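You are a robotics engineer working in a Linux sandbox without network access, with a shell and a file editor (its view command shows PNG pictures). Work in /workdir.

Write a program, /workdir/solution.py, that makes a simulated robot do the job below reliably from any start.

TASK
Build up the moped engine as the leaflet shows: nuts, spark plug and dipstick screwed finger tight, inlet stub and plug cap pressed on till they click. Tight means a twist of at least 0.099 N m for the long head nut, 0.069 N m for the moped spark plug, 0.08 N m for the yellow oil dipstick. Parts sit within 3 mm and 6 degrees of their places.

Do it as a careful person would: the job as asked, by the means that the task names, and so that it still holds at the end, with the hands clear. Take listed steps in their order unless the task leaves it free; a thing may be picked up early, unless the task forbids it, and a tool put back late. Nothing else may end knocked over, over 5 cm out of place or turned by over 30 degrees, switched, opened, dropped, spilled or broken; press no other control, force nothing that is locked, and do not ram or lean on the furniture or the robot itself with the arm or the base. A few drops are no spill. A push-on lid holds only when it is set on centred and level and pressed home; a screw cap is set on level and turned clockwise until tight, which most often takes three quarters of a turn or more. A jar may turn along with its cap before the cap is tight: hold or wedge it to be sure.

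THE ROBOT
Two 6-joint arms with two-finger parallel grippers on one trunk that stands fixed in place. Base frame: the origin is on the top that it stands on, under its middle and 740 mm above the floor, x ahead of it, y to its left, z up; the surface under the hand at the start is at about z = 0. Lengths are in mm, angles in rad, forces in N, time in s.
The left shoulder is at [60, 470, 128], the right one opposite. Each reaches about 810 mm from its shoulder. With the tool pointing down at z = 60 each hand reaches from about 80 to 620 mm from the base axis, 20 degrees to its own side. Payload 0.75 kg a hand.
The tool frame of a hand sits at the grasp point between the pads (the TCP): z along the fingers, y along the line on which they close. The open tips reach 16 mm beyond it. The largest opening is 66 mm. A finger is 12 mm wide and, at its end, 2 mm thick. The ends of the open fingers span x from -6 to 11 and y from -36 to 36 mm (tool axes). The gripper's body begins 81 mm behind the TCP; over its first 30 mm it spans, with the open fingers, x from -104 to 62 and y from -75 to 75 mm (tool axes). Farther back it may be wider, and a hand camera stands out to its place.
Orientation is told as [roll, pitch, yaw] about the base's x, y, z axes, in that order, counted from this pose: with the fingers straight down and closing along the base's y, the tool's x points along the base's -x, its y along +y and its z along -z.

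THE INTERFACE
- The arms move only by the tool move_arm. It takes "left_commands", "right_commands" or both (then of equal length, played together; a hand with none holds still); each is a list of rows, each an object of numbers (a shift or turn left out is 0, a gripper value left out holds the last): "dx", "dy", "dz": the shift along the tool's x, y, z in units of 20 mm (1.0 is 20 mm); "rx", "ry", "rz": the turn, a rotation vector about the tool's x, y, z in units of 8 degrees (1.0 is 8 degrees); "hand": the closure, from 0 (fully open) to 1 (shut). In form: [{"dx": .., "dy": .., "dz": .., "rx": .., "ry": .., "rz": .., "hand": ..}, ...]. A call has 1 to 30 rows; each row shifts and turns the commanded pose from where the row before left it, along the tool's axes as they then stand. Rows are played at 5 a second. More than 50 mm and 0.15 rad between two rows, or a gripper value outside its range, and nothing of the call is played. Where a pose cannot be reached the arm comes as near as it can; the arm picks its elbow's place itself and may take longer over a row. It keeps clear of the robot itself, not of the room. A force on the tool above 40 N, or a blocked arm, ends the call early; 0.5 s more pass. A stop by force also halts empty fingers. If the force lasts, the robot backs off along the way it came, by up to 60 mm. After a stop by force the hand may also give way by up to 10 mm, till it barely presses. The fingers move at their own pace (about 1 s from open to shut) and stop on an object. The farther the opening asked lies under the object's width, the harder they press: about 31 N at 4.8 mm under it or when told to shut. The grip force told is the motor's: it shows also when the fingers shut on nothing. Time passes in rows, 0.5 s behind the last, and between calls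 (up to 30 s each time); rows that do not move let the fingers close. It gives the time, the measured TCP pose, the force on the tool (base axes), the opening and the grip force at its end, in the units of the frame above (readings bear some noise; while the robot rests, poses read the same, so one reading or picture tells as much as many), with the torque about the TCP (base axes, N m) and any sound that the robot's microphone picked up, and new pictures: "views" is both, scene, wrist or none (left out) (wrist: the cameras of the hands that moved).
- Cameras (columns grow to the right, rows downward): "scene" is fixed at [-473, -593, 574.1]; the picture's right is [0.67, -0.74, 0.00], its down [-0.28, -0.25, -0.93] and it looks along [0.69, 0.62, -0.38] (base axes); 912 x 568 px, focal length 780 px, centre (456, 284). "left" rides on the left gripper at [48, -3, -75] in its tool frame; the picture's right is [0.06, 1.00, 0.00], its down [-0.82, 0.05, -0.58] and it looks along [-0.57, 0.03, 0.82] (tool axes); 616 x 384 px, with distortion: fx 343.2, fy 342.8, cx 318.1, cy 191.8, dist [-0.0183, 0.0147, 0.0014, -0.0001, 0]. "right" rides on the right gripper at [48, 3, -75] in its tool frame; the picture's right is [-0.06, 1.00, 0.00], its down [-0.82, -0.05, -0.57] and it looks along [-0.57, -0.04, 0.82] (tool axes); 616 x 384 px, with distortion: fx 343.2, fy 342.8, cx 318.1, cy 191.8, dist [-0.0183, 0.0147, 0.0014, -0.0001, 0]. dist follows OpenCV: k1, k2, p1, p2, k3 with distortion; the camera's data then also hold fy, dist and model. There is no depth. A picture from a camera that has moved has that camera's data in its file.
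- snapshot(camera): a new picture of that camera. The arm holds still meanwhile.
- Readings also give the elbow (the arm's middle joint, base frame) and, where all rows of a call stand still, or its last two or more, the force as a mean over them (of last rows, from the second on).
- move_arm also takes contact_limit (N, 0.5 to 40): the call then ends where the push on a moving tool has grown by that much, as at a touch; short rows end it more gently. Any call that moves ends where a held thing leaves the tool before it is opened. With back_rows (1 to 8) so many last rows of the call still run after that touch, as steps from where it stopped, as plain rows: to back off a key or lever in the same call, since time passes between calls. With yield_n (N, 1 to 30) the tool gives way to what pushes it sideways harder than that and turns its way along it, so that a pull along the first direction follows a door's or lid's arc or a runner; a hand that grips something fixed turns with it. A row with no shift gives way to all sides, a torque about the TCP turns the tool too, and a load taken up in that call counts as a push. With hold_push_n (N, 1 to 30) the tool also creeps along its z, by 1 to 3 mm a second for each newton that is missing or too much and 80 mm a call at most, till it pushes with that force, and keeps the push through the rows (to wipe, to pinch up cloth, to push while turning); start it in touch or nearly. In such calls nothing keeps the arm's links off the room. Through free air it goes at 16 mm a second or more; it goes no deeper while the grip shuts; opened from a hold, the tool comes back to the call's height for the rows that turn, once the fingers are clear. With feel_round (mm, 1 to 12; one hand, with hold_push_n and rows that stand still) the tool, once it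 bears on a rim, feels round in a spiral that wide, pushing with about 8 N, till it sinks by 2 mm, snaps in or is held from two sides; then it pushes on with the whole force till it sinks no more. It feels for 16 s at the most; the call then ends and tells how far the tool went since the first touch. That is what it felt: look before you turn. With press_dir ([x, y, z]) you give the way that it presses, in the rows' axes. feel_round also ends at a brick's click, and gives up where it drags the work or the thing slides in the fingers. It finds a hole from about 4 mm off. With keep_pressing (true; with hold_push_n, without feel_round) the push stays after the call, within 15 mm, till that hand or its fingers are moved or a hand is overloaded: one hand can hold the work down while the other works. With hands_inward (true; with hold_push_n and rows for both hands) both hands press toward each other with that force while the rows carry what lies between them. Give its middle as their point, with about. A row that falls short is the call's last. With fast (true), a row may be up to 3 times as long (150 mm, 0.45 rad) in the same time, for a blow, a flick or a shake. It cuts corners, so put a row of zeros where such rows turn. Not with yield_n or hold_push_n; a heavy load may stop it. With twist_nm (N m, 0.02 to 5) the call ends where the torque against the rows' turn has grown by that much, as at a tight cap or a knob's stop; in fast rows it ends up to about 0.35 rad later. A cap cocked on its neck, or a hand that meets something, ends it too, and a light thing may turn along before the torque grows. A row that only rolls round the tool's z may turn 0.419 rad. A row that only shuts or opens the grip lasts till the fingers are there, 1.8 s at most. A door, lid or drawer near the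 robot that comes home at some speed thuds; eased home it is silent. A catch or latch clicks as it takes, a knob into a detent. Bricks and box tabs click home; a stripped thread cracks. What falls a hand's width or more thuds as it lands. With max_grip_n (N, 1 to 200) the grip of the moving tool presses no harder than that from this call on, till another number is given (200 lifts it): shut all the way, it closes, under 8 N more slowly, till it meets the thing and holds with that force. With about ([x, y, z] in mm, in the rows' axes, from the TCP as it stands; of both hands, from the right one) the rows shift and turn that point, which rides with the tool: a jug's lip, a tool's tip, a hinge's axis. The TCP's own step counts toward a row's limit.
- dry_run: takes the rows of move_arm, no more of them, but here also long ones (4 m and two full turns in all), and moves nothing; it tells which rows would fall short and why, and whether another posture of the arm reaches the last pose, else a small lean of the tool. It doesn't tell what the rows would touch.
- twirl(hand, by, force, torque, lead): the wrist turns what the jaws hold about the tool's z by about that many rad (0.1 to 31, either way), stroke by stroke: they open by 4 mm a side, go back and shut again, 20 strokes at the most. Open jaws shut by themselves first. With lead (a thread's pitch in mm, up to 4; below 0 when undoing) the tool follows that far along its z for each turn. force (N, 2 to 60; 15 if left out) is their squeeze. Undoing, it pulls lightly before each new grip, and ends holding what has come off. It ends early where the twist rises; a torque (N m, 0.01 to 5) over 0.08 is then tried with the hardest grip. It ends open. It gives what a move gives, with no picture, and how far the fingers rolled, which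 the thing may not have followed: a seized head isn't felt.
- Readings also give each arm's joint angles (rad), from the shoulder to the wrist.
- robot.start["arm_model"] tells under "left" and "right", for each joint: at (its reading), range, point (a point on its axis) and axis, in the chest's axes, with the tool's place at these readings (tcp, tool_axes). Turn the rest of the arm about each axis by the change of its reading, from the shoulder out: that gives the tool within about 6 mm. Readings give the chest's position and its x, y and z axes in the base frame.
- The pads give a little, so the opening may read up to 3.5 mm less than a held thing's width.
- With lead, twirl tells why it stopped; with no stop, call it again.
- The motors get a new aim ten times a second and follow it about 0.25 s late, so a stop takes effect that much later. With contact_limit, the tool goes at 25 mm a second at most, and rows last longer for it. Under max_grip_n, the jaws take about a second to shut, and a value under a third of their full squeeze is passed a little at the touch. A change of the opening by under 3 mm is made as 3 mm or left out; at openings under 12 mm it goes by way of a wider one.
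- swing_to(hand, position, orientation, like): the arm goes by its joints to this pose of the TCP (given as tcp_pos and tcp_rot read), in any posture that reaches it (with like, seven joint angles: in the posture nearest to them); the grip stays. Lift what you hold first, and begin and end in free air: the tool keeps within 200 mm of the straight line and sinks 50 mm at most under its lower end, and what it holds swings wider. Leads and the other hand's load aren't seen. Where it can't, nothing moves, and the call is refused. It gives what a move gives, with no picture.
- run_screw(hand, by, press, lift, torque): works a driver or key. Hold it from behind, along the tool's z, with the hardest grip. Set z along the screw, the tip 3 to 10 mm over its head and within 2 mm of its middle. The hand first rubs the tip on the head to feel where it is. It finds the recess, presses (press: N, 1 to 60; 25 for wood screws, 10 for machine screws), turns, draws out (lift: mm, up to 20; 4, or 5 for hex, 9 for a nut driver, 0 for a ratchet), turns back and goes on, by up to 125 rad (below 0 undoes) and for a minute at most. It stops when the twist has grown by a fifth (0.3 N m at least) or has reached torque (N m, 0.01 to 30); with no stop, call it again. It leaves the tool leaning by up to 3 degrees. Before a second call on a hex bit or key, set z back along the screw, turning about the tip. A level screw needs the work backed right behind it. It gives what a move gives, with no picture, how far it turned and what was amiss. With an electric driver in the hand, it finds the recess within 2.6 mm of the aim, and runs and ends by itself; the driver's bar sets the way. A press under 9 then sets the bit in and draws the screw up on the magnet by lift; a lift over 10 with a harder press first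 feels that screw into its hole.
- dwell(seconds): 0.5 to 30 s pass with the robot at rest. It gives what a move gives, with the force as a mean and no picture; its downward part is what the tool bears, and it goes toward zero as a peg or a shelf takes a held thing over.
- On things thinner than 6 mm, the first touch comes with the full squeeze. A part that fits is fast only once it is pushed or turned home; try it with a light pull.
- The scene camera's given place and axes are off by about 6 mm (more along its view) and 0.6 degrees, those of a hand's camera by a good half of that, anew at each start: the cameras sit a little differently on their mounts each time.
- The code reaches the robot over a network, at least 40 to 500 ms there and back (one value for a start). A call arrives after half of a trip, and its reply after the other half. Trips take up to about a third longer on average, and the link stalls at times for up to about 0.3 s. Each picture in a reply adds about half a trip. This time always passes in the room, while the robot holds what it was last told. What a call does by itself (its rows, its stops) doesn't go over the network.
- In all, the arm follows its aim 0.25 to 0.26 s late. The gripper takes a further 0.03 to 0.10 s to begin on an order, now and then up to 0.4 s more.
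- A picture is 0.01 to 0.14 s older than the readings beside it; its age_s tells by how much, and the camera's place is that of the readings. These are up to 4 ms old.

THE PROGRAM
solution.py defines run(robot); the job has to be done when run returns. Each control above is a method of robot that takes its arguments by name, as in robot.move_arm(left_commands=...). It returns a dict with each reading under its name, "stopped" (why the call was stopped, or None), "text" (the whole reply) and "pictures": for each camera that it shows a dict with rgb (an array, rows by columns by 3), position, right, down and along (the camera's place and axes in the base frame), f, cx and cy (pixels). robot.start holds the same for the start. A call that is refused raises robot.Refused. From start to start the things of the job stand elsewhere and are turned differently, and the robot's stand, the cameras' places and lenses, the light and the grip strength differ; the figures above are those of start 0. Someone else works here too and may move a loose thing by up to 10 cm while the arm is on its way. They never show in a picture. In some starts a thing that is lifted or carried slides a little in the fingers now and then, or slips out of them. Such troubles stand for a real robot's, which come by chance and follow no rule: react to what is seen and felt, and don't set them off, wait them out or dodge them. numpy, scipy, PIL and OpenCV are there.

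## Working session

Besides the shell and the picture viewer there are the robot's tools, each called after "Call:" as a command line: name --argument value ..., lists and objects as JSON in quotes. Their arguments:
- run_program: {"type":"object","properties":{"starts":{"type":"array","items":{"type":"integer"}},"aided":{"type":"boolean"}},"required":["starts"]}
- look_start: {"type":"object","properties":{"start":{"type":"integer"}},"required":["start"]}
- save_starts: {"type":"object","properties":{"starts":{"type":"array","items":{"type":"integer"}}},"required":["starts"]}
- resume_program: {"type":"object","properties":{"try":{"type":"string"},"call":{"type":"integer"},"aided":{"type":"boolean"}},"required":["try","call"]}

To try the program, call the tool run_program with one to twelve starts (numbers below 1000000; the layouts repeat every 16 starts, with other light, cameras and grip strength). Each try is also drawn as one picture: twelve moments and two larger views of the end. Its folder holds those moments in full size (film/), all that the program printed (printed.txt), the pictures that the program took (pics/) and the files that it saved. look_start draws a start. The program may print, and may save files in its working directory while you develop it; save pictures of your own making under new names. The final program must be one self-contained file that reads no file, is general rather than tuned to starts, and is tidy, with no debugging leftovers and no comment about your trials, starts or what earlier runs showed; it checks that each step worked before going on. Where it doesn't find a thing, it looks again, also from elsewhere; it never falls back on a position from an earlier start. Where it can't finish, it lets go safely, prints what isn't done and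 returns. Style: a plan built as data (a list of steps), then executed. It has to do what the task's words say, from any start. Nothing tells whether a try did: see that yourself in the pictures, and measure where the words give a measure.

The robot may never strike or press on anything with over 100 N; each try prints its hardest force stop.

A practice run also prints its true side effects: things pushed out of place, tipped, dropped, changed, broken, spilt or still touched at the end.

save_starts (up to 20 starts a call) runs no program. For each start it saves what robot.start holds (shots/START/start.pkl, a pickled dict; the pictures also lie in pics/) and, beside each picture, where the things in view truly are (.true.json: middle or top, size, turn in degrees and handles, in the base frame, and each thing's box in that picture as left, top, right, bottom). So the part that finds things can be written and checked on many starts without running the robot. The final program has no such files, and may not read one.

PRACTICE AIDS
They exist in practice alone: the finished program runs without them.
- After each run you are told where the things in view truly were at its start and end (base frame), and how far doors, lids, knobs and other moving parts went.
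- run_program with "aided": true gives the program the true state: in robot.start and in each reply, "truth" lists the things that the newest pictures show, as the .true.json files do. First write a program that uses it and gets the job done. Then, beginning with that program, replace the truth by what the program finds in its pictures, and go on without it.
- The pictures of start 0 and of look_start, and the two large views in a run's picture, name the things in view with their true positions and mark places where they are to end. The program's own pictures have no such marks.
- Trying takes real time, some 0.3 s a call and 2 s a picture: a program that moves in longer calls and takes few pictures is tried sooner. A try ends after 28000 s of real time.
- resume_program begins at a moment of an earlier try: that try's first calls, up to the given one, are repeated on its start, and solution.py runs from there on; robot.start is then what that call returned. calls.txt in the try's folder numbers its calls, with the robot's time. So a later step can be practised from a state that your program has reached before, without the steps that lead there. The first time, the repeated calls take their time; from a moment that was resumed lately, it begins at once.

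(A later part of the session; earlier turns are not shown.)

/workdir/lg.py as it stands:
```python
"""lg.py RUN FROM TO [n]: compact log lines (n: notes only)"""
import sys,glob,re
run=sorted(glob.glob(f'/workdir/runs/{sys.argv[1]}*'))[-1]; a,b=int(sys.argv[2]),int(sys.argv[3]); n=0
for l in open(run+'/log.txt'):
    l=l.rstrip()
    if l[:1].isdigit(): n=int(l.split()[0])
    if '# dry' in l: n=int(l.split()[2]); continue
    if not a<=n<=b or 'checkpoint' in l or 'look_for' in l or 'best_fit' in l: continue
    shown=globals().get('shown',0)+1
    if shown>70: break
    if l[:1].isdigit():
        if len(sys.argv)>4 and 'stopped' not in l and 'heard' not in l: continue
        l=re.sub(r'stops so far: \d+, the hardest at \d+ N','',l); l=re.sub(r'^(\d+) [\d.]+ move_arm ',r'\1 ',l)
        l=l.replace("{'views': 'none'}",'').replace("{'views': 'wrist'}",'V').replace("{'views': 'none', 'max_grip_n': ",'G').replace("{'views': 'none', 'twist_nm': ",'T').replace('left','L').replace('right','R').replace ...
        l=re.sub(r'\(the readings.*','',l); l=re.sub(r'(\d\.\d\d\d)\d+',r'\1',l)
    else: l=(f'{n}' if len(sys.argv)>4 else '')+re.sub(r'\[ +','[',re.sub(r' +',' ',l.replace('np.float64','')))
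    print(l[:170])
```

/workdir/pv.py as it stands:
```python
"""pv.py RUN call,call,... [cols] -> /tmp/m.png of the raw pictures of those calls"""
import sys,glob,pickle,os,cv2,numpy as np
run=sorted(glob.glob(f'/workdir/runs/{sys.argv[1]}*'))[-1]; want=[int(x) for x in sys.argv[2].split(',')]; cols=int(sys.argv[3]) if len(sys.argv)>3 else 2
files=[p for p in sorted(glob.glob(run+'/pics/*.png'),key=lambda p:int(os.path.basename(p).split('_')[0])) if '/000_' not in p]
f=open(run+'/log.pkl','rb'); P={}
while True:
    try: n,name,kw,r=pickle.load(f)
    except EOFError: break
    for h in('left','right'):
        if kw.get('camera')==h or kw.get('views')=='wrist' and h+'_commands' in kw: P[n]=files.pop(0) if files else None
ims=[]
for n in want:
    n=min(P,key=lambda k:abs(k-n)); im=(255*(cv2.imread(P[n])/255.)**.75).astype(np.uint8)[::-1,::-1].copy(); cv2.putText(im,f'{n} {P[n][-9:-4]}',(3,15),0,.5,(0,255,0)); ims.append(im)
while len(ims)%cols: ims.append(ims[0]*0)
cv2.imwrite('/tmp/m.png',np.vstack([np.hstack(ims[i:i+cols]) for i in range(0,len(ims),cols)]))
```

```bash
cd /workdir && python3 lg.py 037_start10 77 86 | grep -v "pick " | cut -c1-200 | head -20; for r in runs/03[2-7]_*; do grep -h -B3 "Trouble: .*slipped out" $r/log.txt | grep -v "#" | tail -3 | sed "s|^|$r |" | sed 's/move_arm//; s/stops so far.*//; s/(the readings.*//' | cut -c6-260; done | head -40
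```

```text
77 R 2  [107.1 56.3 60.4] [-0.6 1.8 0.3] [-0.03 0.03 0.03] 38.2 0.0
78 R 3  [108.0 54.8 49.0] [-0.2 1.3 1.7] [-0.01 0.02 0.02] 38.2 0.0
79 R 2 G200} [108.4 54.8 47.5] [0.4 1.1 4.2] [-0.01 0.08 0.04] 25.2 33.0
80 R 7 V [108.2 53.9 75.8] [0.0 -0.2 -1.9] [0.03 -0.04 0.03] 25.2 32.8
 # held moved [-0.4 0.4 0.3] [-0.1 0.4 -0. ] off plan [-1.4 0.4 -1.9] [-0.1 0.4 -0. ] q0.51
82 R 15 V [128.7 51.6 151.4] [-0.1 4.0 0.3] [-0.05 0.04 0.02] 0.0 23.3 stopped in row 7 (R hand): the held thing L the tool; the commanded pose is now the measured one he
83 260.2 swing_to R 0 {'hand': 'R'} [128.5 52.3 152.3] [0.5 0.2 1.0] [-0.07 -0.02 0.0] 0.0 23.7  heard: thud
 # Trouble: the reed block slipped out of the fingers.
84 R 2 G200} [128.4 52.8 151.6] [-0.1 1.8 -0.2] [0.0 -0.05 -0.01] 10.0 0.1
86 R 17  [265.2 -407.9 288.3] [-2.3 0.3 -2.3] [0.02 -0.02 -0.06] 10.0 0.1
032_start0 --
032_start0 721 1843.8  right 3 {'views': 'wrist'} [141.8, 42.0, 30.7] [-0.6, -0.2, 1.0] [-0.03, 0.02, 0.01] 55.3 0.0 stopped in row 3 (right hand): the held thing left the tool; the commanded pose is now the measured one stopped in row 3 (right hand): the
032_start0 722 1845.0 swing_to right 0 {'hand': 'right'} [142.0, 42.0, 30.2] [0.1, 2.1, -0.7] [0.0, -0.01, 0.01] 37.4 0.1 
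032_start2 --
032_start2 385 987.3  left 3 {'views': 'wrist'} [135.8, -34.1, 27.0] [0.1, 1.4, 0.5] [-0.01, 0.02, -0.02] 50.4 0.0 stopped in row 3 (left hand): the held thing left the tool; the commanded pose is now the measured one stopped in row 3 (left hand): the hel
032_start2 386 988.1 swing_to left 0 {'hand': 'left'} [135.9, -34.5, 27.0] [0.6, -1.9, 0.0] [-0.01, 0.04, 0.02] 38.5 0.1 
032_start3 --
032_start3 286 723.5  right 3 {'views': 'wrist'} [75.2, -86.2, 29.4] [-0.1, 0.0, 1.4] [0.0, 0.02, 0.0] 53.8 0.0 stopped in row 3 (right hand): the held thing left the tool; the commanded pose is now the measured one stopped in row 3 (right hand): the held
032_start3 287 724.4 swing_to right 0 {'hand': 'right'} [75.2, -86.9, 29.3] [0.3, -0.7, -0.2] [0.03, -0.01, -0.01] 41.8 0.2 
032_start4 --
032_start4 251 634.1  left 6 {'views': 'wrist'} [133.6, -42.2, 32.6] [0.6, -1.4, 0.0] [0.03, 0.0, 0.03] 44.6 0.0 stopped in row 6 (left hand): the held thing left the tool; the commanded pose is now the measured one stopped in row 6 (left hand): the held 
032_start4 252 635.0 swing_to left 0 {'hand': 'left'} [133.6, -41.4, 32.5] [-0.6, 1.6, -0.3] [-0.04, -0.01, 0.03] 32.6 0.1 
032_start5 264 646.1  right 4 {'views': 'none'} [142.3, -31.0, 17.5] [0.9, -0.1, -0.2] [-0.04, -0.03, -0.01] 42.3 0.1 stopped in row 4 (right hand): the held thing left the tool; the commanded pose is now the measured one stopped in row 4 (right hand): th
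032_start5 265 646.9 swing_to right 0 {'hand': 'right'} [142.4, -30.9, 18.0] [-0.5, -1.6, -0.1] [0.02, 0.02, 0.03] 30.1 0.1 
032_start6 444 1273.2  left 4 {'views': 'none'} [149.0, -39.2, 18.4] [-0.3, 1.5, 0.1] [-0.04, -0.02, -0.02] 32.4 0.1 stopped in row 4 (left hand): the held thing left the tool; the commanded pose is now the measured one stopped in row 4 (left hand): the h
032_start6 445 1274.3 swing_to left 0 {'hand': 'left'} [149.3, -38.4, 18.4] [1.0, -4.7, -0.5] [0.01, -0.02, -0.02] 14.5 0.0 
032_start7 --
032_start7 429 1202.1  left 3 {'views': 'wrist'} [114.6, -37.2, 27.8] [-1.0, 0.4, 0.7] [0.01, -0.02, -0.04] 42.5 0.0 stopped in row 3 (left hand): the held thing left the tool; the commanded pose is now the measured one stopped in row 3 (left hand): the h
032_start7 430 1203.3 swing_to left 0 {'hand': 'left'} [115.0, -36.5, 27.5] [0.6, -0.4, -1.4] [0.04, 0.0, -0.03] 24.5 0.0 
033_start0 130 453.1  right 20 {'views': 'wrist'} [228.8, -134.0, 178.2] [2.5, 1.2, -0.7] [-0.05, -0.03, 0.09] 4.4 31.2 
033_start3 259 730.2  left 9 {'views': 'none'} [297.6, 107.0, 190.7] [-1.3, 0.0, -1.9] [-0.02, -0.08, 0.15] 57.6 7.2 stopped in row 8 (left hand): the held thing left the tool; the commanded pose is now the measured one stopped in row 8 (left hand): the h
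033_start3 260 731.0 swing_to left 0 {'hand': 'left'} [297.6, 107.0, 190.7] [1.3, -3.1, -2.8] [-0.03, 0.01, 0.08] 57.6 6.9 
035_start8 387 949.3  left 8 {'views': 'none'} [306.4, 101.1, 180.8] [-1.2, 1.8, -8.5] [-0.02, 0.09, 0.04] 56.8 5.3 stopped in row 5 (left hand): the held thing left the tool; the commanded pose is now the measured one head pan, tilt: [0.059, 1.103] 
035_start8 388 950.1 swing_to left 0 {'hand': 'left'} [306.4, 101.1, 180.8] [-0.6, 1.0, -1.0] [-0.04, 0.05, -0.04] 56.8 5.2  head pan, tilt: [0.059, 1.103] 
037_start10 82 259.0  right 15 {'views': 'wrist'} [128.7, 51.6, 151.4] [-0.1, 4.0, 0.3] [-0.05, 0.04, 0.02] 0.0 23.3 stopped in row 7 (right hand): the held thing left the tool; the commanded pose is now the measured one heard: thud, thud stopped in row 7
037_start10 83 260.2 swing_to right 0 {'hand': 'right'} [128.5, 52.3, 152.3] [0.5, 0.2, 1.0] [-0.07, -0.02, 0.0] 0.0 23.7  heard: thud
037_start13 --
037_start13 420 916.9  left 26 {'views': 'wrist'} [284.2, 299.9, 165.0] [-1.6, 1.7, -2.2] [-0.02, -0.03, 0.03] 0.0 0.1 stopped in row 8 (left hand): the held thing left the tool; the commanded pose is now the measured one stopped in row 8 (left hand): the
037_start13 421 917.8 swing_to left 0 {'hand': 'left'} [283.8, 300.1, 165.0] [0.1, -0.6, -0.4] [0.0, -0.02, 0.04] 0.0 22.1 
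037_start15 541 1314.9  left 18 {'views': 'wrist'} [261.3, 142.0, 254.0] [-0.2, 0.5, -0.4] [0.0, -0.04, 0.05] 0.0 22.8 stopped in row 13 (left hand): the held thing left the tool; the commanded pose is now the measured one heard: thud stopped in row 13 (l
037_start15 542 1316.2 swing_to left 0 {'hand': 'left'} [261.3, 142.0, 253.8] [1.8, -1.7, 0.8] [0.03, -0.03, 0.01] 0.0 23.4 grep: runs/034_start7/log.txt: No such file or directory
```

```bash
cd /workdir && python3 lg.py 037_start13 40 46 | cut -c1-220; python3 lg.py 037_start13 158 164 | cut -c1-220;  python3 lg.py 037_start13 101 101 | head -0; python3 lg.py 037_start13 414 421 | cut -c1-220; python3 lg.py 037_start13 46 101 n | grep sight | cut -c1-150; python3 lg.py 037_start13 164 240 n | grep "sight\|Trouble" | cut -c1-150; ls runs/037_start10/film; python3 pv.py 037_start10 80,82 2; cp /tmp/m.png /tmp/m1.png; python3 - <<'E'
import cv2,glob,numpy as np
a=cv2.imread('/tmp/m1.png'); f=sorted(glob.glob('/workdir/runs/037_start10/film/*'))
b=np.hstack([cv2.resize(cv2.imread(p),(616,400)) for p in (f[5],f[7])])
cv2.imwrite('/tmp/m.png',np.vstack([a,b]))
E
```

```text
40 L 24 V [135.1 -60.6 85.4] [-0.2 -1.1 1.1] [0.06 0.05 -0.01] 38.1 0.0
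41 L 4  [134.8 -61.6 65.6] [0.3 -1.0 1.1] [0.04 0.06 -0.04] 38.1 0.1
42 L 3  [134.8 -62.6 49.3] [0.8 -1.6 7.7] [0.04 0.04 -0.06] 38.1 0.0
43 L 2 G200} [134.8 -63.2 49.3] [0.2 -2.3 5.7] [0.11 0.02 0.01] 25.4 28.2
44 L 7 V [135.3 -61.8 76.3] [-0.4 -0.4 -2.6] [-0.05 0.05 -0.02] 0.0 21.8 stopped in row 5 (L hand): the held thing L the tool; the commanded pose is now the measured one 
45 166.0 swing_to L 0 {'hand': 'L'} [135.2 -61.8 76.5] [0.2 -1.0 1.1] [0.05 0.0 -0.04] 0.0 22.1
 # bring TROUBLE the reed block slipped out of the fingers
 # Trouble: the reed block slipped out of the fingers.
46 L 2 G200} [135.2 -61.8 76.4] [0.9 -0.3 0.7] [0.0 0.02 0.0] 9.9 0.0
 # pick reed block [135. -52. 50.] None 0.0s
158 R 2  [224.7 -344.5 46.3] [0.1 0.5 1.7] [-0.06 0.02 -0.03] 39.1 0.0
159 R 2  [225.1 -345.4 46.2] [-0.8 1.0 0.4] [-0.02 0.03 -0.02] 39.1 0.1
160 R 4  [220.2 -340.7 29.5] [0.8 0.1 1.6] [-0.04 0.03 -0.01] 39.1 0.1
161 R 2 G200} [220.0 -340.9 29.0] [1.1 -0.4 4.5] [-0.03 0.02 -0.09] 26.7 28.2
162 R 7 V [224.6 -346.5 62.1] [0.0 0.7 -2.4] [0.07 -0.03 -0.01] 0.0 21.0 stopped in row 6 (R hand): the held thing L the tool; the commanded pose is now the measured one 
163 415.9 swing_to R 0 {'hand': 'R'} [225.4 -346.3 62.2] [-0.5 -0.1 0.1] [-0.04 0.0 -0.02] 0.0 22.2
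 # bring TROUBLE the dipstick slipped out of the fingers
 # Trouble: the dipstick slipped out of the fingers.
164 R 2 G200} [226.1 -346.7 62.2] [1.6 -0.4 -0.3] [-0.01 0.01 0.05] 9.9 0.2
 # pick dipstick [218. -330. 59.] None 0.0s
414 L 4  [333.9 433.2 50.3] [1.7 0.0 1.6] [0.01 0.04 0.0] 65.7 0.1
415 L 2  [334.0 434.7 50.2] [-1.0 -1.2 1.0] [0.02 0.03 0.03] 65.7 0.1
416 L 3  [335.0 434.3 37.7] [1.3 0.4 1.0] [-0.05 0.08 0.11] 65.7 0.0
417 L 2 G200} [334.8 434.3 37.3] [1.0 -0.8 3.9] [-0.09 0.06 0.09] 60.8 28.3
418 L 7 V [333.4 434.9 69.9] [-0.4 -0.6 -2.6] [0.0 -0.03 -0.01] 60.8 27.7
 # held moved [-0.1 -0.5 0.7] [0.1 -0.4 -0.3] off plan [0.3 -0.5 0.5] [0.1 -0.4 -0.3] q0.60
420 L 26 V [284.2 299.9 165.0] [-1.6 1.7 -2.2] [-0.02 -0.03 0.03] 0.0 0.1 stopped in row 8 (L hand): the held thing L the tool; the commanded pose is now the measured one
421 917.8 swing_to L 0 {'hand': 'L'} [283.8 300.1 165.0] [0.1 -0.6 -0.4] [0.0 -0.02 0.04] 0.0 22.1
 # Trouble: the copper head gasket slipped out of the fingers.
60 # sight reed block 6 163.08616207316336 True [135. -52. 50.] -> [134.5 -53. 28.5] axis [0. 0. 1.]
66 # sight reed block 3 53.086162073163365 True [135. -53. 29.] -> [135. -49.1 22.3] axis [0. 0. 1.]
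177 # sight dipstick 6 161.6297835451131 True [218. -330. 59.] -> [210.1 -320.5 22.9] axis [0.69 -0.52 0.5 ]
183 # sight dipstick 3 51.62978354511309 True [210. -321. 23.] -> [210.9 -320.4 23.7] axis [0.68 -0.53 0.5 ]
202 # sight dipstick 2 51.62978354511309 True [130. 36. 14.] -> [127.4 33.2 13.7] axis [0.38 -0.92 -0. ]
213 # Trouble: the fingers missed the dipstick.
217 # sight dipstick 2 51.62978354511309 True [128. 33. 14.] -> [127.4 31. 13.6] axis [0.47 -0.88 0.01]
226 # Trouble: the fingers missed the dipstick.
230 # sight dipstick 2 51.62978354511309 True [128. 30. 14.] -> [126.9 29.5 13.6] axis [0.46 -0.89 0.02]
00_0s.png
01_46s.png
02_72s.png
03_142s.png
04_212s.png
05_267s.png
06_371s.png
07_475s.png
08_656s.png
09_910s.png
10_1009s.png
11_1129s.pngException ignored on flushing sys.stdout:
BrokenPipeError: [Errno 32] Broken pipe
```

View /tmp/m.png

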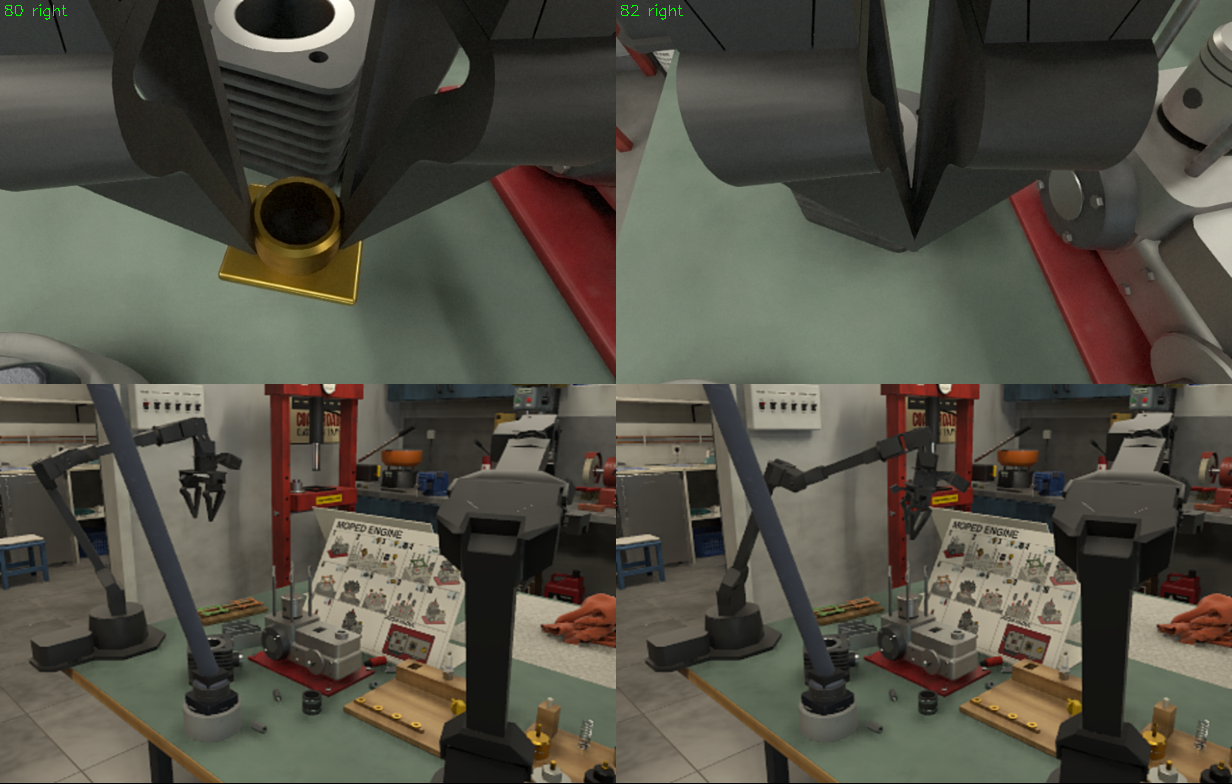

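```bash
cd /workdir && python3 lg.py 037_start13 200 245 | grep -v "V \[" | cut -c1-140 | head -42
```

```text
 # sight dipstick 2 51.62978354511309 True [130. 36. 14.] -> [127.4 33.2 13.7] axis [0.38 -0.92 -0. ]
 # pick dipstick [127. 33. 14.] ((-4.1), 'left', 'z', 18, 'd', 9, 'open', 26, 'tilt', 12) 0.1s
203 L 2 G200} [111.3 14.9 92.4] [0.4 2.4 0.4] [0.04 0.02 -0.04] 26.0 0.2
206 L 3  [119.9 31.0 41.3] [-0.3 1.8 1.3] [0.02 0.0 0.04] 26.0 0.1
207 L 2  [122.1 30.9 40.6] [-0.6 1.0 0.3] [0.01 -0.01 0.03] 26.0 0.0
208 L 2  [121.3 28.8 40.6] [0.1 -0.7 0.7] [0.02 0.04 0.01] 26.0 0.1
209 L 2  [121.3 30.2 40.4] [0.3 -0.3 0.5] [-0.06 -0.02 0.04] 26.0 0.1
210 L 3  [123.7 25.7 25.4] [0.0 1.9 -0.1] [0.04 0.0 0.0] 26.0 0.1
211 L 2 G200} [123.8 25.6 25.1] [-0.3 3.7 1.6] [-0.07 -0.01 0.0] 19.5 27.5
212 L 2 G200} [124.2 23.9 25.4] [-0.3 0.9 0.6] [0.05 0.0 -0.01] 25.7 0.1
213 L 4  [120.3 31.2 54.7] [-0.3 -0.2 -2.1] [-0.05 -0.05 -0.01] 25.7 0.1
 # bring TROUBLE the fingers missed the dipstick
 # Trouble: the fingers missed the dipstick.
 # pick dipstick [128. 33. 14.] ((-5.8), 'left', 'z', 18, 'd', 9, 'open', 26, 'tilt', 19) 0.1s
 # sight dipstick 2 51.62978354511309 True [128. 33. 14.] -> [127.4 31. 13.6] axis [0.47 -0.88 0.01]
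 # pick dipstick [127. 31. 14.] ((-6.5), 'left', 'z', 18, 'd', 7, 'open', 26, 'tilt', 0) 0.1s
218 L 2 G200} [144.6 33.9 91.1] [-1.1 3.7 0.2] [-0.02 -0.04 0.03] 25.7 0.0
221 L 3  [123.5 22.1 41.2] [-0.1 0.1 0.6] [0.07 0.01 -0.03] 25.7 0.1
222 L 2  [124.8 22.7 40.4] [0.2 0.6 0.1] [-0.01 -0.02 -0.03] 25.7 0.2
223 L 3  [123.7 20.4 25.0] [-0.4 0.2 1.0] [0.03 -0.02 0.03] 25.7 0.1
224 L 2 G200} [123.6 20.5 24.9] [0.1 -1.2 4.5] [-0.03 0.0 0.02] 25.4 27.8
225 L 2 G200} [123.7 21.2 24.2] [0.6 0.2 0.0] [0.01 -0.01 0.03] 26.4 0.0
226 L 4  [125.2 24.4 53.9] [-0.9 -0.5 -2.6] [-0.08 0.02 0.01] 26.4 0.0
 # bring TROUBLE the fingers missed the dipstick
 # Trouble: the fingers missed the dipstick.
 # pick dipstick [128. 30. 14.] ((-7.9), 'left', 'z', 18, 'd', 9, 'open', 26, 'tilt', 12) 0.2s
 # sight dipstick 2 51.62978354511309 True [128. 30. 14.] -> [126.9 29.5 13.6] axis [0.46 -0.89 0.02]
 # pick dipstick [127. 30. 14.] ((-8.0), 'left', 'z', 18, 'd', 9, 'open', 26, 'tilt', 12) 0.2s
231 L 2 G200} [144.7 32.2 90.6] [-0.1 1.9 0.6] [0.04 -0.01 0.03] 26.4 0.0
234 L 3  [117.5 32.1 41.8] [-0.5 3.4 0.4] [0.04 -0.02 0.08] 26.4 0.0
235 L 3  [117.9 28.1 22.8] [-0.4 2.5 0.5] [0.06 0.03 0.0] 26.4 0.0
236 L 2 G200} [118.8 27.7 22.4] [0.2 2.3 0.5] [0.04 -0.01 -0.05] 14.3 28.3
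 # held moved [-0.3 -0.5 -1.1] [-4.2 -0.1 -1.4] off plan [-1.2 -0.5 -1.7] [-4.2 -0.2 -1.4] q0.62
239 L 30  [195.3 106.9 199.7] [1.1 -1.9 1.3] [0.0 -0.09 -0.04] 14.3 28.6
240 L 30  [261.9 123.3 291.2] [0.5 0.3 1.1] [0.03 0.04 -0.03] 13.9 28.3
 # held moved [0.3 0. -0.9] [-13.9 0.2 -2. ] off plan [-0.9 -0.5 -2.6] [-18. -0.2 -3.3] q0.64
```

```bash
cd /workdir && python3 lg.py 037_start15 112 168 | grep -v "V \[\|pick " | cut -c1-140 | head -48
```

```text
117 R 13  [271.1 -392.8 289.0] [-1.9 -0.7 -1.6] [-0.03 -0.02 -0.02] 46.2 0.0
 # witness [170, 220] sees [0. -0.8 -1.9] [0.4 3.1 0.2] off plan [0.1 -0.2 -2.2] [0.8 0.2 0.7] q0.64
118 L 2  [304.2 73.5 145.9] [2.9 -4.0 1.3] [0.03 0.01 -0.02] 35.1 9.2
119 L 2  [302.8 73.3 145.4] [3.6 -4.8 1.3] [0.06 0.01 -0.04] 35.1 9.1
 # held moved [0.6 0.1 -0.2] [0.2 0.2 0.1] off plan [0.7 0.6 -0.4] [0.6 -2.7 0.5] q0.52
 # entered [-0.8 0.1 -6.6]
121 L 4  [303.4 72.5 127.9] [-0.5 0.5 5.9] [0.04 0.05 -0.05] 34.8 9.5
122 L 2 G200} [303.4 72.5 127.9] [-1.8 0.9 6.8] [0.04 0.07 -0.07] 34.5 31.7
123 L 5  [303.1 72.2 127.8] [0.2 1.5 8.7] [0.11 0.01 0.02] 34.5 30.9
124 L 5  [303.0 72.3 127.7] [2.6 -0.8 14.7] [0.14 -0.03 0.0] 34.2 30.9
125 L 5  [302.9 72.5 125.7] [-0.2 5.8 17.2] [0.03 -0.1 0.09] 34.2 30.7  heard: snap
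126 L 2  [302.7 72.4 125.6] [-0.6 1.2 -0.7] [-0.04 -0.05 -0.01] 34.2 30.0
127 L 2  [302.5 72.5 125.7] [0.0 -0.2 -1.2] [0.0 -0.02 0.01] 34.2 30.4
128 L 2 G200} [302.4 72.7 125.7] [-0.7 0.5 -0.6] [-0.01 -0.03 0.02] 44.1 0.1
129 L 4  [302.4 72.7 155.6] [0.9 0.0 -1.7] [-0.05 0.02 0.02] 44.1 0.1
 # sits False [-3.7 -0.3 1.8] False
 # Trouble: the inlet stub does not sit on its seat.
134 L 2 G200} [285.4 78.6 191.1] [2.3 -4.6 1.7] [0.01 0.07 -0.04] 48.0 0.1
136 L 23  [305.2 74.4 161.8] [-2.3 3.5 -1.6] [-0.03 -0.06 0.09] 48.0 0.2
137 L 3  [305.7 73.6 143.0] [-0.4 -0.5 1.3] [0.01 0.05 -0.01] 48.0 0.1
138 L 2  [304.5 72.8 142.0] [1.0 -1.2 1.5] [0.04 0.04 0.03] 48.0 0.1
139 L 3  [302.6 72.9 130.0] [1.7 -2.4 0.8] [0.03 0.02 0.02] 48.0 0.1
140 L 2 G8} [302.6 72.6 128.8] [2.4 -1.9 0.4] [0.03 -0.02 0.08] 35.7 7.1
141 L 6  [302.3 72.1 127.4] [1.8 -3.9 3.8] [0.06 0.14 0.02] 34.5 8.4
142 L 2 G200} [302.3 72.1 127.4] [2.2 -3.0 3.5] [0.07 0.17 0.06] 33.9 31.6
143 L 5  [302.4 71.9 127.6] [-2.8 3.6 9.1] [-0.15 -0.18 0.12] 33.9 31.4
144 L 2  [302.5 72.0 127.5] [0.2 -1.3 2.2] [0.09 -0.02 0.02] 33.9 31.7
145 L 2  [302.5 72.0 127.5] [-0.2 -0.2 2.3] [0.09 -0.04 0.03] 33.9 32.0
146 L 2 G200} [302.6 71.4 127.6] [0.7 -1.3 0.3] [0.06 0.0 0.03] 44.1 0.1
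147 L 4  [301.7 72.8 157.0] [-0.9 0.0 -2.2] [-0.03 0.0 0.03] 44.1 0.0
 # sits False [-0.6 -0.5 3.1] False
 # Trouble: the inlet stub does not sit on its seat.
152 L 2 G200} [284.5 77.9 190.3] [1.5 -3.2 0.7] [0.04 0.05 -0.02] 48.0 0.0
154 L 21  [302.1 72.4 162.4] [-1.7 3.4 -1.4] [0.0 -0.02 0.0] 48.0 0.0
155 L 3  [303.0 72.5 145.5] [0.3 -0.8 1.9] [0.02 0.03 -0.06] 48.0 0.0
156 L 3  [302.5 71.6 131.5] [0.6 -0.9 2.2] [0.03 0.0 0.0] 48.0 0.2
157 L 2 G8} [302.5 72.2 129.9] [0.0 -0.8 7.4] [0.14 0.03 0.03] 34.5 9.5
158 L 4  [302.3 72.3 129.6] [-0.2 -2.1 5.7] [0.11 0.09 0.1] 34.5 9.0
159 L 2 G200} [302.3 72.5 129.6] [0.1 -2.8 4.9] [0.26 0.02 0.15] 33.9 31.8
160 L 5  [302.7 72.2 129.8] [-3.3 5.1 11.3] [-0.04 0.05 0.03] 33.9 32.0
161 L 2  [302.6 72.2 129.7] [-1.0 0.4 -0.8] [0.01 -0.06 0.04] 33.9 31.1
162 L 2  [302.6 72.2 129.8] [-0.6 0.5 -1.3] [-0.06 -0.03 0.02] 33.9 31.8
163 L 2 G200} [302.3 72.3 129.9] [0.1 1.4 -0.3] [-0.07 -0.05 0.03] 43.8 0.1
164 L 4  [302.0 72.7 160.4] [-0.8 0.0 -2.8] [-0.05 0.0 0.06] 43.8 0.1
 # sits True [-1. -0.4 -1.1] False
```

```bash
cd /workdir && wc -l src/*
```

```text
   146 src/10_geom.py
   103 src/15_shape.py
   176 src/20_view.py
   293 src/30_arm.py
    86 src/40_calib.py
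    87 src/50_parts.py
   221 src/55_find.py
   123 src/60_room.py
   115 src/65_grips.py
    30 src/68_plan.py
   120 src/70_choice.py
   174 src/75_bench.py
   223 src/80_hands.py
   217 src/85_mount.py
    82 src/90_run.py
  2196 total
```

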